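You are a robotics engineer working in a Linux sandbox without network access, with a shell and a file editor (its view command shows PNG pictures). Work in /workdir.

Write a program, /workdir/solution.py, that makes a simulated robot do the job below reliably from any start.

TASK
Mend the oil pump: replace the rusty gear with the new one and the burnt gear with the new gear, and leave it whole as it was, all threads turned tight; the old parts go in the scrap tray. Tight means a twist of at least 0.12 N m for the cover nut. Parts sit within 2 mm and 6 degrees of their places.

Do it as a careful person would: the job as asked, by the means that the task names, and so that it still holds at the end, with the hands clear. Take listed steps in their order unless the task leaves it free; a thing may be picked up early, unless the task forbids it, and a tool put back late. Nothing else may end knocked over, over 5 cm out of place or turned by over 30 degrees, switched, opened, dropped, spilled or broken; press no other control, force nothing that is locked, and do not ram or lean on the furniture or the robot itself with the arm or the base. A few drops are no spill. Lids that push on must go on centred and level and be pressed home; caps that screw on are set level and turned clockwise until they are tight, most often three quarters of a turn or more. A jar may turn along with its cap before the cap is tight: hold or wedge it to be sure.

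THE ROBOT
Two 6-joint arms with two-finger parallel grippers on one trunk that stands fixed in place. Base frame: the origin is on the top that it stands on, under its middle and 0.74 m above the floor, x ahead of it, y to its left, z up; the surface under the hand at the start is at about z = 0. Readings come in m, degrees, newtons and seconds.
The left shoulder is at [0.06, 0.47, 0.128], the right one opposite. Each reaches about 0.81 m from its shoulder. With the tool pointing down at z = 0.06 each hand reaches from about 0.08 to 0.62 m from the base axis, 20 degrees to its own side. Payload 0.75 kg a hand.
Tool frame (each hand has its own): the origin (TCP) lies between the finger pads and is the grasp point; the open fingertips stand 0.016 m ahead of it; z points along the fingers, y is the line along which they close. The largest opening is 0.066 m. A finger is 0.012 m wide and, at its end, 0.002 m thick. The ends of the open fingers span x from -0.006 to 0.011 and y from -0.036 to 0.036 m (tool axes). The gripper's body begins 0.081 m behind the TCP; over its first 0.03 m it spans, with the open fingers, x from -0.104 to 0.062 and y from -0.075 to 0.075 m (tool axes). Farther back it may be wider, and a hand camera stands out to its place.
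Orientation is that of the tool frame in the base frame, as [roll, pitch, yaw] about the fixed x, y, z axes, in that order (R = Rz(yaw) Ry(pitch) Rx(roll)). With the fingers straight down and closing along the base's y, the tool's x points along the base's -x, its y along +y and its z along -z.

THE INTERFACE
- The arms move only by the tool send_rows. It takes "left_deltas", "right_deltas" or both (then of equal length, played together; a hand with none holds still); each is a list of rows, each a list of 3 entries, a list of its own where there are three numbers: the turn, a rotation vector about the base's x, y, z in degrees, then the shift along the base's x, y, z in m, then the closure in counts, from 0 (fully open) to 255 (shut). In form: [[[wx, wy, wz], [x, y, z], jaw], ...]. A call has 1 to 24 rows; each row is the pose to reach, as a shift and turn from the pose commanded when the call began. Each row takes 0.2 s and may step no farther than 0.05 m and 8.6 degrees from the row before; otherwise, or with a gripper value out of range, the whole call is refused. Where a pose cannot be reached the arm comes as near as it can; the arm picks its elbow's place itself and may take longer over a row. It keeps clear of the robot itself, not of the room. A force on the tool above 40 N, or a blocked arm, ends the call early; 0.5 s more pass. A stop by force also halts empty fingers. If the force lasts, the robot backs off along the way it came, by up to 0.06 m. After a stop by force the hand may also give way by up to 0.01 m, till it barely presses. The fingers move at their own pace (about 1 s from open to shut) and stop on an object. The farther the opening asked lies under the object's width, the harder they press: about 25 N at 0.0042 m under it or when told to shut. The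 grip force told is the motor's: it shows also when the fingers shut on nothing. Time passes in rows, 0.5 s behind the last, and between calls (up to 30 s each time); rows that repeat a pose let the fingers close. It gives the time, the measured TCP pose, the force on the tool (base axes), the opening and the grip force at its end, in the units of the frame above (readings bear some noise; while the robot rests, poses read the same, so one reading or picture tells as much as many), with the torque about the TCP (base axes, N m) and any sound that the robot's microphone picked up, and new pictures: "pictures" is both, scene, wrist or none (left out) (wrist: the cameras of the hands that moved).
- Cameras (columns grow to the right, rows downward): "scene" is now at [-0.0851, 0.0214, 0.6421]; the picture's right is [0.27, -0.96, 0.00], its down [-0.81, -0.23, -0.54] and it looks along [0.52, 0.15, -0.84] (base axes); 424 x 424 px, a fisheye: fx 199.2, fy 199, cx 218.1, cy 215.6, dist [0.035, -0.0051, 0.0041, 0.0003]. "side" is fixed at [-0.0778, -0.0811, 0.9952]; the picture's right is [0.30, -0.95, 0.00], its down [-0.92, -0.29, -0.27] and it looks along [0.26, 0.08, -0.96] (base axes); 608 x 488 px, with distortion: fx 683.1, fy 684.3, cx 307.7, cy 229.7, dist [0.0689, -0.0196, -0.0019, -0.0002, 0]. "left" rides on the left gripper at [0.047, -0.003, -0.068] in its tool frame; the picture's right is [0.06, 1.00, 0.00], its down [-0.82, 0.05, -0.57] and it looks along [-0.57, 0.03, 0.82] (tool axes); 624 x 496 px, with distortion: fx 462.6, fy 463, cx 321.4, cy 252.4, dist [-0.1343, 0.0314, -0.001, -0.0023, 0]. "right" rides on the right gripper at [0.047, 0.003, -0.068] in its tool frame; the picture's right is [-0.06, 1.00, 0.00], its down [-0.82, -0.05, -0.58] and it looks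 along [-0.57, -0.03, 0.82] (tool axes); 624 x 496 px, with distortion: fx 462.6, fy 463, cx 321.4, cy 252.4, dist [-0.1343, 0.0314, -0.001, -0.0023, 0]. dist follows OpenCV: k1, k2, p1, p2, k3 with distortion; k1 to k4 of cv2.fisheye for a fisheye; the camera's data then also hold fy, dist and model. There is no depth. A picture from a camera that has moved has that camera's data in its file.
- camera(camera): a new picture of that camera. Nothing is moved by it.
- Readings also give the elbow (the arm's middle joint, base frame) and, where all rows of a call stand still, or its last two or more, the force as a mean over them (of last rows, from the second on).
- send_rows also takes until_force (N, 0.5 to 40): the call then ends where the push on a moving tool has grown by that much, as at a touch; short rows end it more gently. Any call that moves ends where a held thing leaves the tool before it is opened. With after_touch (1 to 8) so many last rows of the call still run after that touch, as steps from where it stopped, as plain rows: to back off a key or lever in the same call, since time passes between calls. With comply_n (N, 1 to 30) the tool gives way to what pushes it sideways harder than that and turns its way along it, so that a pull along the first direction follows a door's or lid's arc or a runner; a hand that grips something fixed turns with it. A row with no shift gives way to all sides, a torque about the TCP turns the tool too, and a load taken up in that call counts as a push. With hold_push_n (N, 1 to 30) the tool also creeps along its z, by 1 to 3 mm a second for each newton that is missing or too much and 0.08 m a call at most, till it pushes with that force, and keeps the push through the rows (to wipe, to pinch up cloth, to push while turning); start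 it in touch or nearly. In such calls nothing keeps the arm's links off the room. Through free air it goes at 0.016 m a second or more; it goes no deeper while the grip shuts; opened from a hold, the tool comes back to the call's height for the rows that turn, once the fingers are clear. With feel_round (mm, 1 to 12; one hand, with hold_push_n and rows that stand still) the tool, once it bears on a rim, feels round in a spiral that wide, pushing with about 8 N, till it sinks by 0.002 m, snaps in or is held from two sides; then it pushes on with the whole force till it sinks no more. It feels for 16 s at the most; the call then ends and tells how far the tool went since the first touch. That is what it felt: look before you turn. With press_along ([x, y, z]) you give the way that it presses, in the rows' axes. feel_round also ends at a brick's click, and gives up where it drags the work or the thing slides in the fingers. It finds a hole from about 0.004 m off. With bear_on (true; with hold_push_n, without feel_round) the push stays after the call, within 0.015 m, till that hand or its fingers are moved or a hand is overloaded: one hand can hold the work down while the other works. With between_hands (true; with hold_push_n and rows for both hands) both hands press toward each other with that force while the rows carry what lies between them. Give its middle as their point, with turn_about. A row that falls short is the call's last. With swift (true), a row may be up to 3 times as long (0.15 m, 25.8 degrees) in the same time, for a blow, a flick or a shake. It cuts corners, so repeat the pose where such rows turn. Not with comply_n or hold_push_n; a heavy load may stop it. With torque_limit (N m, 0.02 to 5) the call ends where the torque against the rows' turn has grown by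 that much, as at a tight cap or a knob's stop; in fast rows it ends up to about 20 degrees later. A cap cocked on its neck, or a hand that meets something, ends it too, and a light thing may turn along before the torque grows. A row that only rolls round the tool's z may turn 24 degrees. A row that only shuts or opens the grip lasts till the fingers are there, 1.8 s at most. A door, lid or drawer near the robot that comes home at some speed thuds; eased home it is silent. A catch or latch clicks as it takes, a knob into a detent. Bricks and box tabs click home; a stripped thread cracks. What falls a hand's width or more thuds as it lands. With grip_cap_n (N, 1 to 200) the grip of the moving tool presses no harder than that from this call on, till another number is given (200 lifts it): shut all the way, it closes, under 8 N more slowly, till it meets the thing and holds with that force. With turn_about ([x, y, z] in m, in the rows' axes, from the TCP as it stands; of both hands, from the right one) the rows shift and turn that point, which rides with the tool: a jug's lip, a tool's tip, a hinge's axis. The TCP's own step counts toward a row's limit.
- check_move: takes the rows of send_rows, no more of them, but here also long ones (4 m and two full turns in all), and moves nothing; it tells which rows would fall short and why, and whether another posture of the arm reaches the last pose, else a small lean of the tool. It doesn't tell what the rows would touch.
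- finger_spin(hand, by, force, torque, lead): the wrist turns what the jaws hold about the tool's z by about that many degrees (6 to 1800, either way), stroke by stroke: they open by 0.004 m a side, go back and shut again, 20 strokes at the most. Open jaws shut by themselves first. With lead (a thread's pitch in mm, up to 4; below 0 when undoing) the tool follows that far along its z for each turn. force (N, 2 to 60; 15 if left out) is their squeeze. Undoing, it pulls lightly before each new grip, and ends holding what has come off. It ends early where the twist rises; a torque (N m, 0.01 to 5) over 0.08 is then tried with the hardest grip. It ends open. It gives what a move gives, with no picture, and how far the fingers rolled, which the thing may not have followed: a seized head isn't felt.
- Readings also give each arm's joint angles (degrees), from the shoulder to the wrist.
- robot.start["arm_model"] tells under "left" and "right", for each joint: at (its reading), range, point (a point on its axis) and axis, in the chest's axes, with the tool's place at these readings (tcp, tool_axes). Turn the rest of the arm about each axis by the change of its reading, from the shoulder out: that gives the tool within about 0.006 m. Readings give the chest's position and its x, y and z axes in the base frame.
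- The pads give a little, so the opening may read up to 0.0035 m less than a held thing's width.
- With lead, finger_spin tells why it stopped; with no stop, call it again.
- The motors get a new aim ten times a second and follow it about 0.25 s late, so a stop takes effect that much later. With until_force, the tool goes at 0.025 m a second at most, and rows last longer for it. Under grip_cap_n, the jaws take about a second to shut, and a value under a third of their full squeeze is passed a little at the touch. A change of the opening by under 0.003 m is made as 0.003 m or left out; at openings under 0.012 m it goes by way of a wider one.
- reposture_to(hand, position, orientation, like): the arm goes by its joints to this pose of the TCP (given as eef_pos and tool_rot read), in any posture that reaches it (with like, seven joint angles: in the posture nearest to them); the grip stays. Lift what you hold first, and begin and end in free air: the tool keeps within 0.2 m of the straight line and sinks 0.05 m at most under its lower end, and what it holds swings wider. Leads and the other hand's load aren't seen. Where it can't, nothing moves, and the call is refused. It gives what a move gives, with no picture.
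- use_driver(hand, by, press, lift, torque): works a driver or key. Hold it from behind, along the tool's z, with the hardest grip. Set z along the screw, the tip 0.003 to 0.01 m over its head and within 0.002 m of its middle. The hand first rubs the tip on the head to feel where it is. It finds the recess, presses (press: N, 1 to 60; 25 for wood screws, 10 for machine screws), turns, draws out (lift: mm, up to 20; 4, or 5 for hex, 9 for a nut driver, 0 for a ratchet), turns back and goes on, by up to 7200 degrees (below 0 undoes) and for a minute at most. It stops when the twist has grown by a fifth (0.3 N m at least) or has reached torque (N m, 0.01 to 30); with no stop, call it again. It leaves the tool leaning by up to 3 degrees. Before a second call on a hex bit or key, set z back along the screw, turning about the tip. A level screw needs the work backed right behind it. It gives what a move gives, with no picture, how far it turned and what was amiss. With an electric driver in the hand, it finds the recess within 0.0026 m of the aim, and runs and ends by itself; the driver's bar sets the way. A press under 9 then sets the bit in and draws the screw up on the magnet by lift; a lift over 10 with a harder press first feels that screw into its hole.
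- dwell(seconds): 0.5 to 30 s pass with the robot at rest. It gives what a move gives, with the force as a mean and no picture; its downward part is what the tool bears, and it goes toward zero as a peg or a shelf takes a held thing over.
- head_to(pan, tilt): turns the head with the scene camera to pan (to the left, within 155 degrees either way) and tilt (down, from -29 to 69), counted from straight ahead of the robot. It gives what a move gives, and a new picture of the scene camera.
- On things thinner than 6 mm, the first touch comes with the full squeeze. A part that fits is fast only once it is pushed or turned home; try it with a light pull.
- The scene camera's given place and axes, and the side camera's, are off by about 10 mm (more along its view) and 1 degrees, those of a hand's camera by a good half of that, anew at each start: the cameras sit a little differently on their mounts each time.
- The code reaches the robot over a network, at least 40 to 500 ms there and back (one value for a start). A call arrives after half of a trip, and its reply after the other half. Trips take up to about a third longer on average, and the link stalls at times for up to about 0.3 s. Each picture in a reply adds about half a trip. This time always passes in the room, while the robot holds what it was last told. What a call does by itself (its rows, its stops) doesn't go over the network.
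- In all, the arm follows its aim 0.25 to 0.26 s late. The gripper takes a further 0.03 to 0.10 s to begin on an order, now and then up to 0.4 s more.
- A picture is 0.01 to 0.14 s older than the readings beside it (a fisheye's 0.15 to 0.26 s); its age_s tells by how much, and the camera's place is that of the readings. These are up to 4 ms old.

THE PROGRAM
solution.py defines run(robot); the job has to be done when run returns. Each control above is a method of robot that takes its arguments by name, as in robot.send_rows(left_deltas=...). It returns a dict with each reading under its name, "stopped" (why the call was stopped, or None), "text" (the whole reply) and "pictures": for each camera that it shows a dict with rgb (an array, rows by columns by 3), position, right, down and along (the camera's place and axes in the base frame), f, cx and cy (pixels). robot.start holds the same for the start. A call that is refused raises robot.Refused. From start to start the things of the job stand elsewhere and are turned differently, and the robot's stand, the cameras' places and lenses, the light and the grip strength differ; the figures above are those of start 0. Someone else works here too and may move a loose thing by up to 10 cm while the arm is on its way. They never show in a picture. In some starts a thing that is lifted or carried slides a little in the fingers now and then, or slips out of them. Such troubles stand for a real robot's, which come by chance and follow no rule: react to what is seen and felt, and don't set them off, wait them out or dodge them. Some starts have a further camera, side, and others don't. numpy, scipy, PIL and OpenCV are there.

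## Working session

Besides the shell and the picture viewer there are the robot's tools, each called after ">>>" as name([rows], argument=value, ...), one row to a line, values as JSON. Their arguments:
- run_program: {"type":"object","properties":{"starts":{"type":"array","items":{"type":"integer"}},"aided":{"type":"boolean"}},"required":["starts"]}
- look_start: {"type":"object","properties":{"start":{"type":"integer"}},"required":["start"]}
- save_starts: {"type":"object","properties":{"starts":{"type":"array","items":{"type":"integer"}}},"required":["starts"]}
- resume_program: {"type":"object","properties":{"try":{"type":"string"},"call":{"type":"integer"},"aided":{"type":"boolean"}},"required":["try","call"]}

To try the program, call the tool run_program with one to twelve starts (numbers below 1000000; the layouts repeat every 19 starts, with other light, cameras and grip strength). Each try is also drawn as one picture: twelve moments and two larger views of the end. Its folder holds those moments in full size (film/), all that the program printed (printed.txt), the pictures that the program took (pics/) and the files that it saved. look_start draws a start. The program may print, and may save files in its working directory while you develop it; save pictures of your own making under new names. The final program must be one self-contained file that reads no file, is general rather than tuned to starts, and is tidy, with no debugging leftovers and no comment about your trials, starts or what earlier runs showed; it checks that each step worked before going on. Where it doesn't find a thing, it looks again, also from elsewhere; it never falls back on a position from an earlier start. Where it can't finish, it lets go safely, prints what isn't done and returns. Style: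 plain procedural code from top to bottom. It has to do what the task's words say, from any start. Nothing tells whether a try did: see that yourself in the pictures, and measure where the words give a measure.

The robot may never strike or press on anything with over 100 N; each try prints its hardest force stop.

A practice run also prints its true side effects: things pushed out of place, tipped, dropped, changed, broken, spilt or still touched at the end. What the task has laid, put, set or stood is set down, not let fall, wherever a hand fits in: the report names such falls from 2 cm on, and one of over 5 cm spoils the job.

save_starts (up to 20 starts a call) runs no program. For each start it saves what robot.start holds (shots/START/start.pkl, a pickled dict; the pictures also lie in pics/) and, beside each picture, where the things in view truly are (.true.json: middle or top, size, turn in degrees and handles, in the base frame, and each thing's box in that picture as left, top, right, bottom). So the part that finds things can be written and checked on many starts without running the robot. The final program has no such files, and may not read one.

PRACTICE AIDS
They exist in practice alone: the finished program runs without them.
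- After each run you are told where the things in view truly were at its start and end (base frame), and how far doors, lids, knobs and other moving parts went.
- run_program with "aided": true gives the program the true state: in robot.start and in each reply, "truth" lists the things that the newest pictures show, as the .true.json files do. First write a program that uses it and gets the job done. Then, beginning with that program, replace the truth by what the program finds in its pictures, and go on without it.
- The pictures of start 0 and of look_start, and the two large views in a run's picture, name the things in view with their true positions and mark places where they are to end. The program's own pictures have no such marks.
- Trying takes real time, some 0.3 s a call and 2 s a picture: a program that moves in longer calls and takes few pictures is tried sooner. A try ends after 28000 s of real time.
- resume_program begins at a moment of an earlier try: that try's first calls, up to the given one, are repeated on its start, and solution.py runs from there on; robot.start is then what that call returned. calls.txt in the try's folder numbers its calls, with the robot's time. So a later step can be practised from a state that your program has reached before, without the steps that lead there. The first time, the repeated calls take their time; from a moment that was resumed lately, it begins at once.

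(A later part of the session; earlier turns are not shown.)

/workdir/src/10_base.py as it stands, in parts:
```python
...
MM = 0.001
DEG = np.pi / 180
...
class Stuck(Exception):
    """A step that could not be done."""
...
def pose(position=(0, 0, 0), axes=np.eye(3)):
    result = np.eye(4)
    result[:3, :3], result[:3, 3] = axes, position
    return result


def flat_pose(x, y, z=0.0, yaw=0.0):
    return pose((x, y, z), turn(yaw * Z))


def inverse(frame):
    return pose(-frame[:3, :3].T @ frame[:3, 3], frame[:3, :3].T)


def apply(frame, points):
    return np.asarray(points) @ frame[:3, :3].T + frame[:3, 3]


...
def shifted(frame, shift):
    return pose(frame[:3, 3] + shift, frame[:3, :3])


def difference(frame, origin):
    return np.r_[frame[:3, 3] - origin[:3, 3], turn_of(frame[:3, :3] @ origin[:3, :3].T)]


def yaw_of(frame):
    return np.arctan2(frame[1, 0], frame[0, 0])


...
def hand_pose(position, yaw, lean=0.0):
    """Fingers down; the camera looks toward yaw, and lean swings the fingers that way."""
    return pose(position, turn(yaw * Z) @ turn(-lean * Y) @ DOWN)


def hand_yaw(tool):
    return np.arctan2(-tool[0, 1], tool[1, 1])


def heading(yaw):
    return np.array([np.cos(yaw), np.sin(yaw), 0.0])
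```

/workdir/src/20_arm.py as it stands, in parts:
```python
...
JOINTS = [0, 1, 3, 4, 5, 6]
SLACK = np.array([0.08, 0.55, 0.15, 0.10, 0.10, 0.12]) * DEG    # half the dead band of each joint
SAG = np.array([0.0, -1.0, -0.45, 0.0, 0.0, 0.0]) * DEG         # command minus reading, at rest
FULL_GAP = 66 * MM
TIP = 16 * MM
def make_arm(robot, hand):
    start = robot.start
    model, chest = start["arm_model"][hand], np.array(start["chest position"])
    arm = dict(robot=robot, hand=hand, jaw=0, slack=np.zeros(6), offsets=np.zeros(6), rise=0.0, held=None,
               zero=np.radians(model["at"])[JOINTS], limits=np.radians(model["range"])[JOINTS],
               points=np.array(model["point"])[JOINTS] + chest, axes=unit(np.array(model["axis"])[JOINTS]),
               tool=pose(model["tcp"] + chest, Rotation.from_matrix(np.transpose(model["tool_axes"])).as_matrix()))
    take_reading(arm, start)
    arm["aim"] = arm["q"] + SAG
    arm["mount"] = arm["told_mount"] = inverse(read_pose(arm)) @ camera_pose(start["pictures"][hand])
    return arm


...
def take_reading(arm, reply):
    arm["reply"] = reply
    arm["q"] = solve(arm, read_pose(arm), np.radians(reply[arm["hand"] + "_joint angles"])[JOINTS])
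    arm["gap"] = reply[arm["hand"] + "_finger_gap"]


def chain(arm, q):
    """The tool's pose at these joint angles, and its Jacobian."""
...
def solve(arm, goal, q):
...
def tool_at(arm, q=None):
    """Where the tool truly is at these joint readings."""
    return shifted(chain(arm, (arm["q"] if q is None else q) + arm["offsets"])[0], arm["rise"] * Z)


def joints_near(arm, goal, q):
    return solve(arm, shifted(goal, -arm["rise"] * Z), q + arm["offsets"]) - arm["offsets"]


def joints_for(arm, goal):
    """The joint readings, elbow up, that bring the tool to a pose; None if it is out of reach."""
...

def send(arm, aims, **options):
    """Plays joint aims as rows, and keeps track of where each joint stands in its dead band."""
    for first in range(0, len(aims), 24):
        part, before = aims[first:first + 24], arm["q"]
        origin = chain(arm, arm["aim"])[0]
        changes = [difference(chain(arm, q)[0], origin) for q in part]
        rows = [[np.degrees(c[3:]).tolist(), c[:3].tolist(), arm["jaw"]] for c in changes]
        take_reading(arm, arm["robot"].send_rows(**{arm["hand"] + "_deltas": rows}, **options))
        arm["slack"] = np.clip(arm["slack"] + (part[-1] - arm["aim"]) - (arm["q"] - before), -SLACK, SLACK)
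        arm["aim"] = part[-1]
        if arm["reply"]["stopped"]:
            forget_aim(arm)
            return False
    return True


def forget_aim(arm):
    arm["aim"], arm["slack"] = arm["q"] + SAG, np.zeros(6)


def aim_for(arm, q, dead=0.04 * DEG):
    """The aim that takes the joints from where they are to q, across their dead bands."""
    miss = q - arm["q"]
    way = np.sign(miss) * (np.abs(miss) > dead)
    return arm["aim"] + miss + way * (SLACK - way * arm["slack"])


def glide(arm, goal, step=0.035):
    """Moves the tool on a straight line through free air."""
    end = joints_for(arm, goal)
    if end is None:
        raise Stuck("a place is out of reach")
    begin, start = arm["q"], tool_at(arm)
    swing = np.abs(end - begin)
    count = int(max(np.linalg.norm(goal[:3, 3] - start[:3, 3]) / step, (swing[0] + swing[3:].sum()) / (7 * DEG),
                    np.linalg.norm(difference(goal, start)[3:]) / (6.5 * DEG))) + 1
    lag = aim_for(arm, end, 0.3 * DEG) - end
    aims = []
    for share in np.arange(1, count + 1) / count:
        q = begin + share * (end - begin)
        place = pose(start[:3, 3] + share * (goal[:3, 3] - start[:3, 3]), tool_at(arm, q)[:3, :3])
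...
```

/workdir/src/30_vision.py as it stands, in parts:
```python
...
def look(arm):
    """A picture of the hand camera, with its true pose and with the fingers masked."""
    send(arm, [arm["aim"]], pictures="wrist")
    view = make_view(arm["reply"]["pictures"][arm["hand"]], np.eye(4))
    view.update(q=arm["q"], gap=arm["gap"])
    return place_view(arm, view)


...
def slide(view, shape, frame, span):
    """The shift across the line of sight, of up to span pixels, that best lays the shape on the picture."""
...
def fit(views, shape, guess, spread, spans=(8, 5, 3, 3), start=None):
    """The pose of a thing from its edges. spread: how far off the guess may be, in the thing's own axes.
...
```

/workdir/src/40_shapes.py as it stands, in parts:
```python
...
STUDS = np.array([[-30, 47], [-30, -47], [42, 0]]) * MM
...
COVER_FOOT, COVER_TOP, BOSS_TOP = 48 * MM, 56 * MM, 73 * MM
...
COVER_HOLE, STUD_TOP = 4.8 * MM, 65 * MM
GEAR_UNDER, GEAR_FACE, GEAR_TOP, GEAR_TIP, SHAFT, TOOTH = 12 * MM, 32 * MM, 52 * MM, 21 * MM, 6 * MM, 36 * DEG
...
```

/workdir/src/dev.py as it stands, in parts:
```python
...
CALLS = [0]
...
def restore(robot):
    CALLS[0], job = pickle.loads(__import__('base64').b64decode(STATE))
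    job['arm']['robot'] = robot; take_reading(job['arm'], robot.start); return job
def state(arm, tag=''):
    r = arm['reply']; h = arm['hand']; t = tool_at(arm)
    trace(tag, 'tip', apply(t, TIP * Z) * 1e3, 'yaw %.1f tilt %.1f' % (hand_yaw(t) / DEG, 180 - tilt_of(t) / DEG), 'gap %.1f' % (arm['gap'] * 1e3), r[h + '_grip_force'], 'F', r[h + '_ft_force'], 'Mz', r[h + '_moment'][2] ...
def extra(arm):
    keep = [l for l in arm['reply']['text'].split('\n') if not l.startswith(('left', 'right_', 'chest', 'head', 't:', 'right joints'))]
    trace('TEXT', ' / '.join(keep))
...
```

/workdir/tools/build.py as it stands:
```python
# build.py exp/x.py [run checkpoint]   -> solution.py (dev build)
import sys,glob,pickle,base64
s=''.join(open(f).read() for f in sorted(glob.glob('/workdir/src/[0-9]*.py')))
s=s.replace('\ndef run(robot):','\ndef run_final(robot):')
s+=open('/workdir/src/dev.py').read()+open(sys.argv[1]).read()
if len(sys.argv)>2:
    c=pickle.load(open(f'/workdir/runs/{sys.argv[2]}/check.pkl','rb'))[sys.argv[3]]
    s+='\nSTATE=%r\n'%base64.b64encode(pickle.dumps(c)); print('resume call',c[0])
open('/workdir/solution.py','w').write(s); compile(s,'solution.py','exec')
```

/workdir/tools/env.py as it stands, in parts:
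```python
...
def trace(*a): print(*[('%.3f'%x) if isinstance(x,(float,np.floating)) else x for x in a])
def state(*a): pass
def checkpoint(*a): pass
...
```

```bash
cd /workdir
python - <<'EOF'
s=open('/workdir/src/20_arm.py').read()
a=s.index('def send(arm'); 
s=s[:a]+'''def send(arm, aims, **options):
    """Plays joint aims as rows, and keeps track of where each joint stands in its dead band."""
    for first in range(0, len(aims), 24):
        part, before = aims[first:first + 24], arm["q"]
        origin = chain(arm, arm["aim"])[0]
        changes = [difference(chain(arm, q)[0], origin) for q in part]
        rows = [[np.degrees(c[3:]).tolist(), c[:3].tolist(), arm["jaw"]] for c in changes]
        take_reading(arm, arm["robot"].send_rows(**{arm["hand"] + "_deltas": rows}, **options))
        arm["slack"] = np.clip(arm["slack"] + (part[-1] - arm["aim"]) - (arm["q"] - before), -BAND, BAND)
        arm["aim"] = part[-1]
        if arm["reply"]["stopped"]:
            forget_aim(arm)
            return False
    return True


def forget_aim(arm):
    arm["aim"], arm["slack"] = arm["q"] + SAG, np.zeros(6)


def aim_for(arm, q):
    """The aim that takes the joints from where they are to q, across their dead bands."""
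    miss = q - arm["q"]
    drag = np.sign(miss) * np.minimum(DRAG, DRAG_AT_ONCE + 0.25 * np.abs(miss))
    return arm["aim"] + (np.abs(miss) > LEAST) * (miss + drag - arm["slack"])


def glide(arm, goal, step=0.035):
    """Moves the tool on a straight line through free air."""
    end = joints_for(arm, goal)
    if end is None:
        raise Stuck("a place is out of reach")
    begin, start = arm["q"], tool_at(arm)
    swing = np.abs(end - begin)
    count = int(max(np.linalg.norm(goal[:3, 3] - start[:3, 3]) / step, (swing[0] + swing[3:].sum()) / (7 * DEG),
                    np.linalg.norm(difference(goal, start)[3:]) / (6.5 * DEG))) + 1
    lag = aim_for(arm, end) - end
    aims = []
    for share in np.arange(1, count + 1) / count:
        q = begin + share * (end - begin)
        place = pose(start[:3, 3] + share * (goal[:3, 3] - start[:3, 3]), tool_at(arm, q)[:3, :3])
        on_line = joints_near(arm, place, q)
        aims.append((on_line if np.abs(on_line - q).max() < 0.7 else q) + lag)
    if not send(arm, aims):
        raise Stuck("the arm met something on its way")


def miss_at(arm, goal, point):
    """How far a point of the tool's frame is from where it would be at the goal."""
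    return apply(goal, point) - apply(tool_at(arm), point)


def settle(arm, goal, within=1.5 * MM, tries=6):
    """Brings the tool onto a pose close by in a few corrections of all joints."""
    q = joints_near(arm, goal, arm["q"])
    for _ in range(tries):
        if np.linalg.norm(miss_at(arm, goal, TIP * Z)) < within and np.abs(q - arm["q"]).max() < 0.3 * DEG + within / 0.3:
            break
        send(arm, [aim_for(arm, q)])


def go(arm, goal, within=1.5 * MM):
    glide(arm, goal)
    settle(arm, goal, within)


def pinpoint(arm, goal, point, within=0.45 * MM):
    """Trims the place of a point of the tool with the waist, the shoulder and the wrist.

    The wrist cannot make small steps, so it swings away and comes back from the same side each time."""
    trimmed = [0, 1, 4]
    for attempt in range(30):
        miss = miss_at(arm, goal, point)
        if np.hypot(*miss[:2]) < within * (1 + attempt / 30) and abs(miss[2]) < 1 * MM:
            return
        frame, jacobian = chain(arm, arm["q"] + arm["offsets"])
        levers = (jacobian[:3] + np.cross(jacobian[3:].T, frame[:3, :3] @ point).T)[:, trimmed]
        need = np.linalg.solve(levers, miss)
        worth = np.abs(need) * np.linalg.norm(levers, axis=0) > [0.55 * within, 0.8 * MM, 0.7 * within]
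        change = np.zeros(6)
        change[trimmed] = worth * (need * [0.8, 0.8, 0.6])
        change[:2] += worth[:2] * np.sign(need[:2]) * np.maximum(DRAG_AT_ONCE[:2] - np.sign(need[:2]) * arm["slack"][:2], 0)
        change[4] += worth[2] * max(0.0, DRAG[4] - arm["slack"][4])
        aim = arm["aim"] + change
        send(arm, [aim - 1.1 * DEG * np.eye(6)[4]] * (2 * int(worth[2])) + [aim])
        if worth[2]:
            arm["slack"][4] = DRAG[4]


def raised(arm, goal, height):
    """The pose from which the shoulder alone lowers the tool by this height onto the goal."""
    q = joints_near(arm, goal, arm["q"])
    q[1] += height / chain(arm, q + arm["offsets"])[1][2, 1]
    return tool_at(arm, q)


def sink(arm, depth):
    """Lowers the tool with the shoulder alone, which leaves the other joints where they were trimmed."""
    angle = -depth / chain(arm, arm["q"] + arm["offsets"])[1][2, 1]
    change = np.eye(6)[1] * (angle + np.sign(angle) * DRAG[1] - arm["slack"][1])
    send(arm, [arm["aim"] + 0.5 * change, arm["aim"] + change])


def roll(arm, angle, step=22 * DEG, **options):
    """Turns the hand about its own axis, counter-clockwise as seen from behind it."""
    count = int(abs(angle) / step) + 1
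    return send(arm, [arm["aim"] - np.eye(6)[5] * angle * (k + 1) / count for k in range(count)], **options)


def set_gap(arm, gap, **options):
    arm["jaw"] = int(np.clip(round(255 * (1 - gap / FULL_GAP)), 0, 255))
    send(arm, [arm["aim"]] * 2, **options)


'''
s=s.replace('''SLACK = np.array([0.08, 0.55, 0.15, 0.10, 0.10, 0.12]) * DEG    # half the dead band of each joint
''','''BAND = np.array([0.18, 0.85, 0.45, 0.40, 0.45, 0.28]) * DEG     # how far a joint may trail its aim
DRAG = np.array([0.12, 0.65, 0.30, 0.25, 0.30, 0.18]) * DEG     # how far it trails after a long move
DRAG_AT_ONCE = np.array([0.08, 0.60, 0.10, 0.0, 0.0, 0.05]) * DEG   # and after a very short one
LEAST = np.array([0.04, 0.08, 0.10, 0.15, 0.15, 0.20]) * DEG    # the least correction worth trying
''')
open('/workdir/src/20_arm.py','w').write(s)
EOF
cat > exp/common.py <<'EOF'
def tr(arm,name):
    return [(t['centre'],t['yaw'],t['tilt']) for t in arm['reply'].get('truth',[]) if name in t['name'] and 'centre' in t]
def tip_pose(p,z,yaw=0,dx=0): return hand_pose(np.array((p[0],p[1],z+TIP))+dx*heading(yaw),yaw)
S6=np.array([1e3,1e3,1e3,57.3,57.3,57.3])
EOF
python - <<'EOF'
s=open('/workdir/tools/build.py').read()
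s=s.replace("+open(sys.argv[1]).read()","+open('/workdir/exp/common.py').read()+open(sys.argv[1]).read()")
open('/workdir/tools/build.py','w').write(s)
EOF
cat > exp/e6.py <<'EOF'
def dive(arm,goal,hover,point,within=0.45*MM):
    up=raised(arm,goal,hover); n=CALLS[0]
    go(arm,shifted(up,0.008*Z)); settle(arm,up); m=CALLS[0]; pinpoint(arm,up,point,within); trace('pin',m-n,CALLS[0]-m,miss_at(arm,up,point)*1e3)
    sink(arm,(tool_at(arm)@np.r_[point,1])[2]-apply(goal,point)[2]); trace('sunk',miss_at(arm,goal,point)*1e3,difference(goal,tool_at(arm))[3:]/DEG,arm['reply']['right_ft_force'])
def main(robot):
    job=restore(robot); arm=job['arm']; pump=job['pump']
    for g,place in ((flat_pose(0.3745,-0.2073,0,-9*DEG),flat_pose(0,0.0182,0.016,18*DEG)),(flat_pose(0.266,-0.363,0,9*DEG),flat_pose(0,-0.0182,0.016,0))):
        set_gap(arm,FULL_GAP)
        glide(arm,tip_pose(tool_at(arm)[:3,3],0.10,0));glide(arm,tip_pose(g[:3,3],0.10,0)); go(arm,tip_pose(g[:3,3],0.075,0)); v=look(arm)
        g=shifted(g,slide(v,gear_shape,g,40)); g[2,3]=0
        f=fit([v],gear_shape,g,[.003,.003,.0002,.002,.002,.2]); g=f['pose']; trace('gear',g[:3,3]*1e3,yaw_of(g)/DEG,f['share'],tr(arm,'new'))
        set_gap(arm,30*MM)
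        dive(arm,tip_pose(g[:3,3],0.037,0,0.0025),0.018,TIP*Z,0.7*MM)
        set_gap(arm,0); state(arm,'grip'); held=inverse(tool_at(arm))@g
        glide(arm,shifted(tool_at(arm),0.08*Z))
        for k in range(2):
            v=look(arm); f=fit([v],gear_shape,v['tool']@held,[.002]*3+[.05]*3); trace('held',difference(f['pose'],v['tool']@held)*S6,f['share'],f['count'],tr(arm,'new'))
            goal=min(((pump@place@flat_pose(0,0,0,k*TOOTH))@inverse(held) for k in range(10)),key=lambda t:abs(hand_yaw(t)-0))
            glide(arm,shifted(goal,0.06*Z))
        dive(arm,shifted(goal,0.016*Z),0.007,apply(held,0.012*Z)); look(arm)
        for z in (0.012,0.008,0.004,0.0,-0.002):
            t=shifted(goal,z*Z); send(arm,[aim_for(arm,joints_near(arm,t,arm['q']))]); trace(z,miss_at(arm,t,held[:3,3])*1e3,arm['reply']['right_ft_force'])
        look(arm); trace(tr(arm,'new'))
        set_gap(arm,24*MM); glide(arm,shifted(tool_at(arm),0.04*Z)); look(arm); trace(tr(arm,'new'))
    checkpoint('gearsin',job)
    g=flat_pose(0.14,-0.26,0,0)
    set_gap(arm,FULL_GAP); glide(arm,tip_pose(g[:3,3],0.10,0)); v=look(arm)
    f=fit([v],cover_shape,g,[.003,.003,.0002,.002,.002,.2]); g=f['pose']; trace('cover',g[:3,3]*1e3,yaw_of(g)/DEG,f['share'])
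    set_gap(arm,40*MM)
    dive(arm,tip_pose(g[:3,3],0.011,yaw_of(g)+90*DEG,0.0),0.018,TIP*Z,0.7*MM)
    set_gap(arm,0); state(arm,'grip'); held=inverse(tool_at(arm))@g
    glide(arm,shifted(tool_at(arm),0.10*Z))
    for k in range(2):
        v=look(arm); f=fit([v],cover_shape,v['tool']@held,[.002]*3+[.05]*3); trace('held',difference(f['pose'],v['tool']@held)*S6,f['share'],f['count'],tr(arm,'pump'))
        held=inverse(v['tool'])@f['pose']
        goal=pump@flat_pose(0,0,COVER_FOOT)@inverse(held)
        glide(arm,shifted(goal,0.05*Z))
    checkpoint('coverheld',dict(job,held=held))
    dive(arm,shifted(goal,0.014*Z),0.009,held[:3,3]); look(arm)
    for z in (0.010,0.006,0.003,0.0,-0.002):
        t=shifted(goal,z*Z); send(arm,[aim_for(arm,joints_near(arm,t,arm['q']))]); trace(z,miss_at(arm,t,held[:3,3])*1e3,arm['reply']['right_ft_force'])
    look(arm); trace(tr(arm,'pump'))
    set_gap(arm,36*MM); glide(arm,shifted(tool_at(arm),0.04*Z)); look(arm); trace(tr(arm,'pump'))
    checkpoint('coveron',job)
EOF
python tools/build.py exp/e6.py 011_start2 empty
```

```text
resume call 789
```

>>> resume_program(try="011_start2", call=789, aided=true)

```text
start 2: the program ran to its end; ended at 1051 s after 139 calls; force stops 0; side effects: none; picture: runs/013_start2/film.png
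truly, at the start (base frame, m): new gear middle [0.267, -0.372, 0.026], turned -173.0 degrees; new gear middle [0.379, -0.22, 0.026], turned -47.0 degrees; pump cover middle [0.236, -0.02, 0.061], turned -90.0 degrees; cover nut middle [0.2, 0.027, 0.063], turned -90.0 degrees; cover nut middle [0.2, -0.067, 0.063], turned -90.0 degrees; cover nut middle [0.272, -0.02, 0.063], turned -90.0 degrees; scrap tray top [0.193, 0.185, 0.004], turned -69.0 degrees; leaflet middle [0.483, 0.081, 0.133], turned -91.0 degrees; scrap tray middle [0.193, 0.185, 0.014], turned -69.0 degrees; gear rack middle [0.295, -0.24, 0.01], turned -90.0 degrees; spanner middle [0.5, -0.42, 0.004], turned -30.0 degrees
truly, at the end (base frame, m): new gear middle [0.23, -0.038, 0.042], turned -179.0 degrees; new gear middle [0.23, -0.002, 0.042], turned -53.0 degrees; pump cover middle [0.236, -0.02, 0.061], turned -90.0 degrees; cover nut middle [0.205, -0.149, 0.007], turned 148.0 degrees; cover nut middle [0.165, -0.147, 0.007], turned -92.0 degrees; cover nut middle [0.125, -0.148, 0.007], turned 28.0 degrees; rusty gear middle [0.185, 0.219, 0.027], turned -90.0 degrees; burnt gear middle [0.208, 0.167, 0.027], turned -80.0 degrees; scrap tray top [0.193, 0.185, 0.004], turned -69.0 degrees; scrap tray middle [0.193, 0.185, 0.014], turned -69.0 degrees; gear rack middle [0.295, -0.24, 0.01], turned -90.0 degrees; leaflet middle [0.483, 0.081, 0.133], turned -91.0 degrees
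827|38] 0.004 [ 0.52  0.43 -0.77] [0.1, 1.3, 0.7]
[828|39] 0.000 [ 0.62  0.81 -1.18] [-0.6, -2.8, -0.1]
[829|40] -0.002 [ 0.81  1.08 -2.3 ] [0.3, -1.0, 7.1]
[830|41] [([0.267, -0.372, 0.026], -173.0, 0), ([0.23, -0.002, 0.042], -54.0, 0)]
[833|44] [([0.267, -0.372, 0.026], -173.0, 0), ([0.23, -0.002, 0.042], -54.0, 0)]
[839|50] gear [ 266.2  -362.56    0.06] 9.006 0.399 [([0.267, -0.372, 0.026], -173.0, 0), ([0.23, -0.002, 0.042], -54.0, 0)]
[851|62] pin 9 2 [-0.36 -0.27 -0.16]
[852|63] sunk [ 1.06 -0.03  0.09] [-0.07 -0.05 -0.37] [-2.7, -0.4, 0.0]
[853|64] grip tip [ 267.62 -362.52   36.71] yaw 0.4 tilt 0.2 gap 10.9 29.000 F [-2.1, -0.7, 3.1] Mz 0.010 None
[855|66] held [-0.47 -0.23  2.32 -0.47 -0.57 -0.01] 0.805 62 [([0.264, -0.373, 0.105], -173.0, 0), ([0.23, -0.002, 0.042], -54.0, 0)]
[857|68] held [ 0.58 -0.05  0.8  -0.27 -0.5  -0.06] 0.208 16 [([0.229, -0.04, 0.096], -180.0, 1), ([0.23, -0.002, 0.042], -54.0, 0)]
[874|85] pin 8 8 [-0.28  0.1   0.28]
[875|86] sunk [ 0.35  1.1  -1.47] [-0.04  0.08 -0.26] [-2.1, -4.5, -2.2]
[877|88] 0.012 [-0.19  0.4  -1.96] [-0.1, -0.9, 0.4]
[878|89] 0.008 [ 0.37 -1.13 -2.98] [-0.4, -0.3, 3.2]
[879|90] 0.004 [ 0.13  0.01 -1.43] [0.3, 0.2, 1.6]
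[880|91] 0.000 [ 0.05 -0.48 -1.57] [-0.5, 1.4, 1.7]
[881|92] -0.002 [-0.07 -0.37 -2.07] [-1.2, 0.6, 1.2]
[882|93] [([0.231, -0.038, 0.042], -179.0, 1), ([0.23, -0.002, 0.042], -53.0, 0)]
[885|96] [([0.23, -0.038, 0.042], -179.0, 0), ([0.23, -0.002, 0.042], -53.0, 0)]
[885|96] CHECKPOINT gearsin
[888|99] cover [ 141.18 -259.87    0.08] 0.280 0.864
[897|108] pin 6 2 [ 0.04 -0.02 -0.18]
[898|109] sunk [ 0.01 -1.19 -0.48] [-0.62  0.08 -0.12] [-0.1, 0.4, 2.1]
[899|110] grip tip [ 140.82 -259.13   10.97] yaw 90.4 tilt 0.4 gap 21.5 28.700 F [0.6, -0.2, 1.5] Mz -0.010 None
[901|112] held [-0.42 -0.25  0.13  0.38 -0.55 -0.09] 0.886 39 [([0.149, -0.268, 0.113], -91.0, 0)]
[903|114] held [-0.03 -0.06  0.02  0.06 -0.02  0.05] 0.886 39 [([0.235, -0.021, 0.102], -90.0, 2)]
[904|115] CHECKPOINT coverheld
[917|128] pin 8 5 [ 0.3  -0.29 -0.15]
[918|129] sunk [ 1.01  0.27 -2.31] [-0.5   0.06  0.14] [-0.4, 0.0, -0.6]
[920|131] 0.010 [ 1.24  1.21 -0.3 ] [-1.4, -3.9, -1.5]
[921|132] 0.006 [1.11 0.91 1.2 ] [-0.1, -0.3, 0.3]
[922|133] 0.003 [ 0.8  -0.05  2.85] [3.0, 8.2, -0.4]
[923|134] 0.000 [ 0.69  0.   -0.27] [2.1, 5.8, -1.9]
[924|135] -0.002 [ 0.69 -0.1  -2.27] [-2.0, -1.4, 4.5]
[925|136] [([0.236, -0.02, 0.061], -90.0, 1)]
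[928|139] [([0.236, -0.02, 0.061], -90.0, 0)]
[928|139] CHECKPOINT coveron
```

```bash
cd /workdir && cat runs/013_start2/printed.txt | cut -c1-220
```

```text
[798|9] gear [ 375.13 -206.66    0.04] -9.307 0.461 [([0.267, -0.372, 0.026], -173.0, 0), ([0.379, -0.22, 0.026], -47.0, 0)]
[805|16] pin 6 0 [ 0.02 -0.17 -0.36]
[806|17] sunk [-0.37 -0.41 -0.72] [ 0.09 -0.03  0.  ] [-2.9, -2.0, 0.7]
[807|18] grip tip [ 377.96 -206.57   36.32] yaw -0.0 tilt 0.3 gap 10.9 28.800 F [-3.9, -3.1, 0.3] Mz 0.000 None
[809|20] held [-1.67 -0.53  2.01 -1.12  0.69 -0.08] 0.800 64 [([0.267, -0.372, 0.026], -173.0, 0), ([0.378, -0.221, 0.105], -47.0, 1)]
[811|22] held [-0.08  0.28  0.09 -0.23 -0.13 -0.03] 0.200 16 [([0.267, -0.372, 0.026], -173.0, 0), ([0.229, -0.003, 0.1], -54.0, 2)]
[822|33] pin 7 3 [-0.29 -0.13  0.56]
[823|34] sunk [ 0.47  0.75 -1.41] [-0.27 -0.09  0.28] [-1.1, -3.9, -1.8]
[825|36] 0.012 [0.46 1.04 0.72] [-1.3, -4.4, -1.5]
[826|37] 0.008 [0.55 0.26 0.  ] [0.8, 1.9, 0.8]
[827|38] 0.004 [ 0.52  0.43 -0.77] [0.1, 1.3, 0.7]
[828|39] 0.000 [ 0.62  0.81 -1.18] [-0.6, -2.8, -0.1]
[829|40] -0.002 [ 0.81  1.08 -2.3 ] [0.3, -1.0, 7.1]
[830|41] [([0.267, -0.372, 0.026], -173.0, 0), ([0.23, -0.002, 0.042], -54.0, 0)]
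[833|44] [([0.267, -0.372, 0.026], -173.0, 0), ([0.23, -0.002, 0.042], -54.0, 0)]
[839|50] gear [ 266.2  -362.56    0.06] 9.006 0.399 [([0.267, -0.372, 0.026], -173.0, 0), ([0.23, -0.002, 0.042], -54.0, 0)]
[851|62] pin 9 2 [-0.36 -0.27 -0.16]
[852|63] sunk [ 1.06 -0.03  0.09] [-0.07 -0.05 -0.37] [-2.7, -0.4, 0.0]
[853|64] grip tip [ 267.62 -362.52   36.71] yaw 0.4 tilt 0.2 gap 10.9 29.000 F [-2.1, -0.7, 3.1] Mz 0.010 None
[855|66] held [-0.47 -0.23  2.32 -0.47 -0.57 -0.01] 0.805 62 [([0.264, -0.373, 0.105], -173.0, 0), ([0.23, -0.002, 0.042], -54.0, 0)]
[857|68] held [ 0.58 -0.05  0.8  -0.27 -0.5  -0.06] 0.208 16 [([0.229, -0.04, 0.096], -180.0, 1), ([0.23, -0.002, 0.042], -54.0, 0)]
[874|85] pin 8 8 [-0.28  0.1   0.28]
[875|86] sunk [ 0.35  1.1  -1.47] [-0.04  0.08 -0.26] [-2.1, -4.5, -2.2]
[877|88] 0.012 [-0.19  0.4  -1.96] [-0.1, -0.9, 0.4]
[878|89] 0.008 [ 0.37 -1.13 -2.98] [-0.4, -0.3, 3.2]
[879|90] 0.004 [ 0.13  0.01 -1.43] [0.3, 0.2, 1.6]
[880|91] 0.000 [ 0.05 -0.48 -1.57] [-0.5, 1.4, 1.7]
[881|92] -0.002 [-0.07 -0.37 -2.07] [-1.2, 0.6, 1.2]
[882|93] [([0.231, -0.038, 0.042], -179.0, 1), ([0.23, -0.002, 0.042], -53.0, 0)]
[885|96] [([0.23, -0.038, 0.042], -179.0, 0), ([0.23, -0.002, 0.042], -53.0, 0)]
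[885|96] CHECKPOINT gearsin
[888|99] cover [ 141.18 -259.87    0.08] 0.280 0.864
[897|108] pin 6 2 [ 0.04 -0.02 -0.18]
[898|109] sunk [ 0.01 -1.19 -0.48] [-0.62  0.08 -0.12] [-0.1, 0.4, 2.1]
[899|110] grip tip [ 140.82 -259.13   10.97] yaw 90.4 tilt 0.4 gap 21.5 28.700 F [0.6, -0.2, 1.5] Mz -0.010 None
[901|112] held [-0.42 -0.25  0.13  0.38 -0.55 -0.09] 0.886 39 [([0.149, -0.268, 0.113], -91.0, 0)]
[903|114] held [-0.03 -0.06  0.02  0.06 -0.02  0.05] 0.886 39 [([0.235, -0.021, 0.102], -90.0, 2)]
[904|115] CHECKPOINT coverheld
[917|128] pin 8 5 [ 0.3  -0.29 -0.15]
[918|129] sunk [ 1.01  0.27 -2.31] [-0.5   0.06  0.14] [-0.4, 0.0, -0.6]
[920|131] 0.010 [ 1.24  1.21 -0.3 ] [-1.4, -3.9, -1.5]
[921|132] 0.006 [1.11 0.91 1.2 ] [-0.1, -0.3, 0.3]
[922|133] 0.003 [ 0.8  -0.05  2.85] [3.0, 8.2, -0.4]
[923|134] 0.000 [ 0.69  0.   -0.27] [2.1, 5.8, -1.9]
[924|135] -0.002 [ 0.69 -0.1  -2.27] [-2.0, -1.4, 4.5]
[925|136] [([0.236, -0.02, 0.061], -90.0, 1)]
[928|139] [([0.236, -0.02, 0.061], -90.0, 0)]
[928|139] CHECKPOINT coveron
```

```bash
cd /workdir
cat > exp/e7.py <<'EOF'
def relax(arm):
    send(arm,[arm['aim']-arm['slack']*[1,0,1,1,1,1]])
def dive(arm,goal,hover,point,within=0.45*MM):
    up=raised(arm,goal,hover); n=CALLS[0]
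    go(arm,shifted(up,0.008*Z)); settle(arm,up); m=CALLS[0]; pinpoint(arm,up,point,within); trace('pin',m-n,CALLS[0]-m,miss_at(arm,up,point)*1e3)
    relax(arm); trace('relaxed',miss_at(arm,up,point)*1e3)
    sink(arm,(tool_at(arm)@np.r_[point,1])[2]-apply(goal,point)[2]); trace('sunk',miss_at(arm,goal,point)*1e3,difference(goal,tool_at(arm))[3:]/DEG,arm['reply']['right_ft_force'])
def main(robot):
    job=restore(robot); arm=job['arm']; pump=job['pump']
    g=flat_pose(0.1594,-0.1393,0,0)
    set_gap(arm,FULL_GAP); glide(arm,tip_pose(g[:3,3],0.10,0)); go(arm,tip_pose(g[:3,3],0.05,0)); v=look(arm)
    f=fit([v],nut_shape,g,[.003,.003,.0002,.002,.002,.2]); g=f['pose']; trace('nut',g[:3,3]*1e3,yaw_of(g)/DEG,f['share'])
    set_gap(arm,26*MM)
    dive(arm,tip_pose(g[:3,3],0.004,yaw_of(g)),0.013,TIP*Z)
    set_gap(arm,0); state(arm,'grip'); held=inverse(tool_at(arm))@g; trace(held[:3,3]*1e3)
    glide(arm,shifted(tool_at(arm),0.09*Z))
    for k in range(2):
        v=look(arm); f=fit([v],nut_shape,v['tool']@held,[.001,.001,.001,.02,.02,.05]); trace('held',difference(f['pose'],v['tool']@held)*S6,f['share'],f['count'],tr(arm,'nut'))
        held=inverse(v['tool'])@f['pose']
        goal=pump@flat_pose(*STUDS[2],STUD_TOP,60*DEG)@inverse(held)
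        glide(arm,shifted(goal,0.025*Z))
    checkpoint('nutheld',dict(job,held=held))
    dive(arm,goal,0.004,held[:3,3]); look(arm); trace(tr(arm,'nut'))
    for k in range(3):
        send(arm,[arm['aim']+np.eye(6)[1]*0.2*DEG]); look(arm); trace('push',miss_at(arm,goal,held[:3,3])*1e3,arm['reply']['right_ft_force'],tr(arm,'nut'))
    checkpoint('nuton',dict(job,held=held))
    for k in range(4):
        roll(arm,-30*DEG); look(arm); trace('roll',miss_at(arm,goal,held[:3,3])*1e3,arm['reply']['right_ft_force'],arm['reply']['right_moment'],tr(arm,'nut'))
    base=arm['aim']; send(arm,[base-np.eye(6)[1]*2.3*DEG]); look(arm); trace('pull',miss_at(arm,goal,held[:3,3])*1e3,arm['reply']['right_ft_force'],tr(arm,'nut'))
    send(arm,[base])
    for i in range(4):
        set_gap(arm,24*MM); state(arm,'open'); roll(arm,120*DEG); look(arm); trace(tr(arm,'nut')); set_gap(arm,0); roll(arm,-120*DEG); look(arm); state(arm,'rolled'); trace(tr(arm,'nut'))
EOF
python tools/build.py exp/e7.py 013_start2 coveron
```

```text
resume call 928
```

>>> resume_program(try="013_start2", call=928, aided=true)

```text
start 2: the program ran to its end; ended at 1131 s after 71 calls; force stops 0; side effects: op cover is still touched; op nut1 is still touched; picture: runs/014_start2/film.png
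truly, at the start (base frame, m): new gear middle [0.267, -0.372, 0.026], turned -173.0 degrees; new gear middle [0.379, -0.22, 0.026], turned -47.0 degrees; pump cover middle [0.236, -0.02, 0.061], turned -90.0 degrees; cover nut middle [0.2, 0.027, 0.063], turned -90.0 degrees; cover nut middle [0.2, -0.067, 0.063], turned -90.0 degrees; cover nut middle [0.272, -0.02, 0.063], turned -90.0 degrees; scrap tray top [0.193, 0.185, 0.004], turned -69.0 degrees; leaflet middle [0.483, 0.081, 0.133], turned -91.0 degrees; scrap tray middle [0.193, 0.185, 0.014], turned -69.0 degrees; gear rack middle [0.295, -0.24, 0.01], turned -90.0 degrees; spanner middle [0.5, -0.42, 0.004], turned -30.0 degrees
truly, at the end (base frame, m): new gear middle [0.23, -0.038, 0.042], turned -179.0 degrees; new gear middle [0.23, -0.002, 0.042], turned -53.0 degrees; pump cover middle [0.236, -0.021, 0.061], turned -90.0 degrees; cover nut middle [0.272, -0.02, 0.068], turned 101.0 degrees; cover nut middle [0.125, -0.148, 0.007], turned 28.0 degrees; rusty gear middle [0.185, 0.219, 0.027], turned -90.0 degrees; burnt gear middle [0.208, 0.167, 0.027], turned -80.0 degrees; scrap tray top [0.193, 0.185, 0.004], turned -69.0 degrees; leaflet middle [0.483, 0.081, 0.133], turned -91.0 degrees; scrap tray middle [0.193, 0.185, 0.014], turned -69.0 degrees; gear rack middle [0.295, -0.24, 0.01], turned -90.0 degrees
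8, 0.007], 28.0, 0)]
[962|34] push [ 0.65 -0.11  0.95] [-0.5, -0.4, 1.9] [([0.272, -0.02, 0.072], -31.0, 1), ([0.125, -0.148, 0.007], 28.0, 0)]
[964|36] push [ 0.34 -0.14  2.79] [-0.6, -2.8, 4.2] [([0.272, -0.02, 0.07], -31.0, 0), ([0.125, -0.148, 0.007], 28.0, 0)]
[964|36] CHECKPOINT nuton
[966|38] roll [ 0.23 -0.05  2.83] [-2.4, -5.7, 1.6] [0.3, -0.09, 0.05] [([0.272, -0.02, 0.07], -60.0, 0), ([0.125, -0.148, 0.007], 28.0, 0)]
[968|40] roll [0.09 0.09 2.93] [-1.8, -4.9, 2.8] [0.15, -0.18, 0.05] [([0.272, -0.02, 0.07], -90.0, 0), ([0.125, -0.148, 0.007], 28.0, 0)]
[970|42] roll [0.14 0.3  3.13] [-2.5, -6.7, 2.0] [0.14, -0.17, 0.08] [([0.272, -0.02, 0.07], -120.0, 0), ([0.125, -0.148, 0.007], 28.0, 0)]
[972|44] roll [0.3  0.54 3.27] [-1.4, -6.0, 3.7] [0.07, -0.08, 0.02] [([0.272, -0.02, 0.07], -150.0, 0), ([0.125, -0.148, 0.007], 28.0, 0)]
[974|46] pull [-0.11  0.79  3.35] [5.3, 11.0, -6.2] [([0.272, -0.02, 0.07], -150.0, 0), ([0.125, -0.148, 0.007], 28.0, 0)]
[976|48] open tip [261.55  -9.98  63.87] yaw -58.6 tilt 0.6 gap 24.1 0.000 F [-1.5, -3.9, 0.0] Mz -0.010 None
[978|50] [([0.272, -0.02, 0.07], -150.0, 0), ([0.125, -0.148, 0.007], 28.0, 0)]
[981|53] rolled tip [262.79  -8.73  59.15] yaw -58.4 tilt 0.6 gap 16.8 28.900 F [0.6, -0.8, 0.6] Mz 0.040 None
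[981|53] [([0.272, -0.02, 0.069], 91.0, 0), ([0.125, -0.148, 0.007], 28.0, 0)]
[982|54] open tip [261.7   -9.45  59.38] yaw -58.6 tilt 0.9 gap 23.8 0.100 F [-0.3, -2.7, -0.8] Mz 0.020 None
[984|56] [([0.272, -0.02, 0.069], 91.0, 0), ([0.125, -0.148, 0.007], 28.0, 0)]
[987|59] rolled tip [262.68  -8.89  56.14] yaw -58.5 tilt 0.8 gap 16.8 29.300 F [0.5, -1.6, -2.2] Mz 0.040 None
[987|59] [([0.272, -0.02, 0.069], -28.0, 0), ([0.125, -0.148, 0.007], 28.0, 0)]
[988|60] open tip [260.93 -10.84  56.53] yaw -58.6 tilt 1.4 gap 23.8 0.000 F [-3.1, -4.5, -2.1] Mz 0.020 None
[990|62] [([0.272, -0.02, 0.069], -28.0, 0), ([0.125, -0.148, 0.007], 28.0, 0)]
[993|65] rolled tip [262.93  -9.62  56.04] yaw -58.4 tilt 1.0 gap 16.8 28.600 F [0.1, -1.6, -1.5] Mz 0.030 None
[993|65] [([0.272, -0.02, 0.069], -144.0, 0), ([0.125, -0.148, 0.007], 28.0, 0)]
[994|66] open tip [262.72  -9.82  56.15] yaw -58.8 tilt 1.1 gap 23.8 0.000 F [1.6, 1.1, 0.0] Mz 0.010 None
[996|68] [([0.272, -0.02, 0.069], -144.0, 0), ([0.125, -0.148, 0.007], 28.0, 0)]
[999|71] rolled tip [262.87  -9.68  56.25] yaw -58.5 tilt 0.8 gap 16.5 28.800 F [-0.8, -2.5, -0.2] Mz 0.040 None
[999|71] [([0.272, -0.02, 0.068], 101.0, 0), ([0.125, -0.148, 0.007], 28.0, 0)]
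```

```bash
cd /workdir && cat runs/014_start2/printed.txt | cut -c1-220
```

```text
[932|4] nut [ 159.38 -139.72    0.03] -0.567 0.869
[935|7] pin 2 0 [-0.31 -0.2  -0.09]
[936|8] relaxed [-0.3  -0.17  0.42]
[937|9] sunk [ 0.33 -0.07  1.04] [0.22 0.04 0.18] [-1.1, -2.6, 1.4]
[938|10] grip tip [ 158.97 -139.76    2.56] yaw -0.8 tilt 0.2 gap 13.2 29.700 F [-0.2, -2.0, 1.1] Mz 0.050 None
[938|10] [-0.41  0.06 18.53]
[940|12] held [-0.56 -0.09 -0.05 -0.21  0.2  -0.16] 1.000 44 [([0.205, -0.149, 0.007], 148.0, 0), ([0.164, -0.149, 0.097], -92.0, 0), ([0.125, -0.148, 0.007], 28.0, 0)]
[942|14] held [ 0.    0.25 -0.75 -0.08  0.49  0.41] 0.659 29 [([0.271, -0.021, 0.095], -30.0, 0), ([0.125, -0.148, 0.007], 28.0, 0)]
[943|15] CHECKPOINT nutheld
[955|27] pin 5 7 [ 0.05  0.09 -0.83]
[956|28] relaxed [ 0.15 -0.16 -1.06]
[957|29] sunk [ 0.61 -0.31 -2.65] [-0.59 -0.06  0.15] [-0.5, -0.8, 2.9]
[958|30] [([0.272, -0.02, 0.075], -31.0, 1), ([0.125, -0.148, 0.007], 28.0, 0)]
[960|32] push [ 0.55 -0.21  0.65] [-1.7, -3.2, 1.0] [([0.272, -0.02, 0.072], -31.0, 1), ([0.125, -0.148, 0.007], 28.0, 0)]
[962|34] push [ 0.65 -0.11  0.95] [-0.5, -0.4, 1.9] [([0.272, -0.02, 0.072], -31.0, 1), ([0.125, -0.148, 0.007], 28.0, 0)]
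[964|36] push [ 0.34 -0.14  2.79] [-0.6, -2.8, 4.2] [([0.272, -0.02, 0.07], -31.0, 0), ([0.125, -0.148, 0.007], 28.0, 0)]
[964|36] CHECKPOINT nuton
[966|38] roll [ 0.23 -0.05  2.83] [-2.4, -5.7, 1.6] [0.3, -0.09, 0.05] [([0.272, -0.02, 0.07], -60.0, 0), ([0.125, -0.148, 0.007], 28.0, 0)]
[968|40] roll [0.09 0.09 2.93] [-1.8, -4.9, 2.8] [0.15, -0.18, 0.05] [([0.272, -0.02, 0.07], -90.0, 0), ([0.125, -0.148, 0.007], 28.0, 0)]
[970|42] roll [0.14 0.3  3.13] [-2.5, -6.7, 2.0] [0.14, -0.17, 0.08] [([0.272, -0.02, 0.07], -120.0, 0), ([0.125, -0.148, 0.007], 28.0, 0)]
[972|44] roll [0.3  0.54 3.27] [-1.4, -6.0, 3.7] [0.07, -0.08, 0.02] [([0.272, -0.02, 0.07], -150.0, 0), ([0.125, -0.148, 0.007], 28.0, 0)]
[974|46] pull [-0.11  0.79  3.35] [5.3, 11.0, -6.2] [([0.272, -0.02, 0.07], -150.0, 0), ([0.125, -0.148, 0.007], 28.0, 0)]
[976|48] open tip [261.55  -9.98  63.87] yaw -58.6 tilt 0.6 gap 24.1 0.000 F [-1.5, -3.9, 0.0] Mz -0.010 None
[978|50] [([0.272, -0.02, 0.07], -150.0, 0), ([0.125, -0.148, 0.007], 28.0, 0)]
[981|53] rolled tip [262.79  -8.73  59.15] yaw -58.4 tilt 0.6 gap 16.8 28.900 F [0.6, -0.8, 0.6] Mz 0.040 None
[981|53] [([0.272, -0.02, 0.069], 91.0, 0), ([0.125, -0.148, 0.007], 28.0, 0)]
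[982|54] open tip [261.7   -9.45  59.38] yaw -58.6 tilt 0.9 gap 23.8 0.100 F [-0.3, -2.7, -0.8] Mz 0.020 None
[984|56] [([0.272, -0.02, 0.069], 91.0, 0), ([0.125, -0.148, 0.007], 28.0, 0)]
[987|59] rolled tip [262.68  -8.89  56.14] yaw -58.5 tilt 0.8 gap 16.8 29.300 F [0.5, -1.6, -2.2] Mz 0.040 None
[987|59] [([0.272, -0.02, 0.069], -28.0, 0), ([0.125, -0.148, 0.007], 28.0, 0)]
[988|60] open tip [260.93 -10.84  56.53] yaw -58.6 tilt 1.4 gap 23.8 0.000 F [-3.1, -4.5, -2.1] Mz 0.020 None
[990|62] [([0.272, -0.02, 0.069], -28.0, 0), ([0.125, -0.148, 0.007], 28.0, 0)]
[993|65] rolled tip [262.93  -9.62  56.04] yaw -58.4 tilt 1.0 gap 16.8 28.600 F [0.1, -1.6, -1.5] Mz 0.030 None
[993|65] [([0.272, -0.02, 0.069], -144.0, 0), ([0.125, -0.148, 0.007], 28.0, 0)]
[994|66] open tip [262.72  -9.82  56.15] yaw -58.8 tilt 1.1 gap 23.8 0.000 F [1.6, 1.1, 0.0] Mz 0.010 None
[996|68] [([0.272, -0.02, 0.069], -144.0, 0), ([0.125, -0.148, 0.007], 28.0, 0)]
[999|71] rolled tip [262.87  -9.68  56.25] yaw -58.5 tilt 0.8 gap 16.5 28.800 F [-0.8, -2.5, -0.2] Mz 0.040 None
[999|71] [([0.272, -0.02, 0.068], 101.0, 0), ([0.125, -0.148, 0.007], 28.0, 0)]
```

```bash
cd /workdir
python - <<'EOF'
s=open('/workdir/src/20_arm.py').read()
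a=s.index('def send(arm'); b=s.index('def glide(')
s=s[:a]+'''def send(arm, aims, **options):
    """Plays joint aims as rows; False if the call was stopped."""
    for first in range(0, len(aims), 24):
        part = aims[first:first + 24]
        origin = chain(arm, arm["aim"])[0]
        changes = [difference(chain(arm, q)[0], origin) for q in part]
        rows = [[np.degrees(c[3:]).tolist(), c[:3].tolist(), arm["jaw"]] for c in changes]
        take_reading(arm, arm["robot"].send_rows(**{arm["hand"] + "_deltas": rows}, **options))
        arm["aim"] = part[-1]
        if arm["reply"]["stopped"]:
            arm["aim"] = arm["q"] + arm["rest"]
            return False
    return True


def move(arm, aims):
    """Plays aims in free air, and learns from the lag where the middle of each joint's dead band lies."""
    before = arm["q"]
    if not send(arm, aims):
        raise Stuck("the arm met something on its way")
    lag, travel = arm["aim"] - arm["q"], arm["q"] - before
    rest = np.where(np.abs(travel) > 1.5 * DEG, 0.4 * arm["rest"] + 0.6 * (lag - np.sign(travel) * DRAG), arm["rest"])
    arm["rest"] = np.clip(rest, lag - BAND, lag + BAND)


def slack(arm):
    return arm["aim"] - arm["q"] - arm["rest"]


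def relax(arm):
    """Aims each joint at the middle of its dead band, so that the hand neither pushes nor creeps."""
    send(arm, [arm["q"] + arm["rest"]])


def aim_for(arm, q):
    """The aim that takes the joints from where they are to q, across their dead bands."""
    miss = q - arm["q"]
    drag = np.sign(miss) * np.minimum(DRAG, DRAG_AT_ONCE + 0.25 * np.abs(miss))
    aim = q + arm["rest"] + drag
    aim = np.where((arm["aim"] - aim) * miss > 0, np.where(np.abs(slack(arm)) < 1.01 * BAND, arm["aim"] + miss, aim), aim)
    return np.where(np.abs(miss) > LEAST, aim, arm["q"] + arm["rest"])


'''+s[b:]
s=s.replace('''    if not send(arm, aims):
        raise Stuck("the arm met something on its way")


def miss_at''','''    move(arm, aims)


def miss_at''')
s=s.replace("        send(arm, [aim_for(arm, q)])","        move(arm, [aim_for(arm, q)])")
a=s.index("        change = np.zeros(6)\n"); b=s.index('def raised(')
s=s[:a]+'''        aim = arm["aim"].copy()
        for joint, change in zip(trimmed[:2], need * worth):
            way = np.sign(change)
            aim[joint] += 0.8 * change + way * max(DRAG_AT_ONCE[joint] - way * slack(arm)[joint], 0)
        if worth[2]:
            wrist = arm["q"][4] + need[2] + arm["rest"][4] + DRAG[4] if wrist is None else wrist + 0.6 * need[2]
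            aim[4] = wrist
        move(arm, [aim - 1.1 * DEG * np.eye(6)[4]] * (2 * int(worth[2])) + [aim])
    relax(arm)


'''+s[b:]
s=s.replace("    trimmed = [0, 1, 4]\n","    trimmed, wrist = [0, 1, 4], None\n").replace('''abs(miss[2]) < 1 * MM:
            return
''','''abs(miss[2]) < 1 * MM:
            break
''')
s=s.replace('''np.sign(angle) * DRAG[1] - arm["slack"][1])''','''np.sign(angle) * DRAG[1] - slack(arm)[1])''')
s=s.replace('slack=np.zeros(6), ','rest=SAG, ')
open('/workdir/src/20_arm.py','w').write(s)
d=open('/workdir/src/dev.py').read()
d=d.replace("job['arm']['robot'] = robot;","job['arm']['robot'] = robot\n    if 'rest' not in job['arm']: job['arm']['rest'] = job['arm']['aim'] - job['arm']['q'] - job['arm']['slack']\n   ")
open('/workdir/src/dev.py','w').write(d)
EOF
cat > exp/e8.py <<'EOF'
def dive(arm,goal,hover,point,within=0.45*MM):
    up=raised(arm,goal,hover); n=CALLS[0]
    go(arm,shifted(up,0.008*Z)); settle(arm,up); m=CALLS[0]; pinpoint(arm,up,point,within); trace('pin',m-n,CALLS[0]-m,miss_at(arm,up,point)*1e3)
    sink(arm,(tool_at(arm)@np.r_[point,1])[2]-apply(goal,point)[2]); trace('sunk',miss_at(arm,goal,point)*1e3,difference(goal,tool_at(arm))[3:]/DEG,arm['reply']['right_ft_force'])
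def main(robot):
    job=restore(robot); arm=job['arm']; pump=job['pump']; held=job['held']
    goal=pump@flat_pose(*STUDS[2],0.0637,60*DEG)@inverse(held); s=apply(pump,np.r_[STUDS[2],0])
    dive(arm,goal,0.005,held[:3,3]); look(arm); trace(tr(arm,'nut'))
    sink(arm,0.004);look(arm); trace('push',miss_at(arm,goal,held[:3,3])*1e3,arm['reply']['right_ft_force'],tr(arm,'nut'))
    roll(arm,-120*DEG); state(arm,'first')
    for i in range(1,25):
        relax(arm); set_gap(arm,24*MM); roll(arm,120*DEG); n=CALLS[0]
        settle(arm,tip_pose(s,0.0637+0.005-i*0.417*MM,60*DEG),1.5*MM); state(arm,'open %d %d'%(i,CALLS[0]-n)); relax(arm)
        set_gap(arm,0)
        if i<17: roll(arm,-120*DEG); state(arm,'rolled'); continue
        if i==17: checkpoint('near',job)
        for k in range(24):
            roll(arm,-5*DEG); r=arm['reply']
            if k%6==5 or r['right_moment'][2]>0.09: trace(i,k,'yaw',hand_yaw(tool_at(arm))/DEG,'lag',slack(arm)[5]/DEG,'Mz',r['right_moment'][2],'gap',arm['gap']*1e3,r['right_grip_force'])
            if r['right_moment'][2]>0.4 or arm['gap']>0.0148: break
        else: continue
        look(arm); trace(tr(arm,'nut')); extra(arm)
        break
    relax(arm); set_gap(arm,24*MM); look(arm); trace(tr(arm,'nut')); glide(arm,shifted(tool_at(arm),0.05*Z))
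EOF
python tools/build.py exp/e8.py 014_start2 nutheld
```

```text
resume call 943
```

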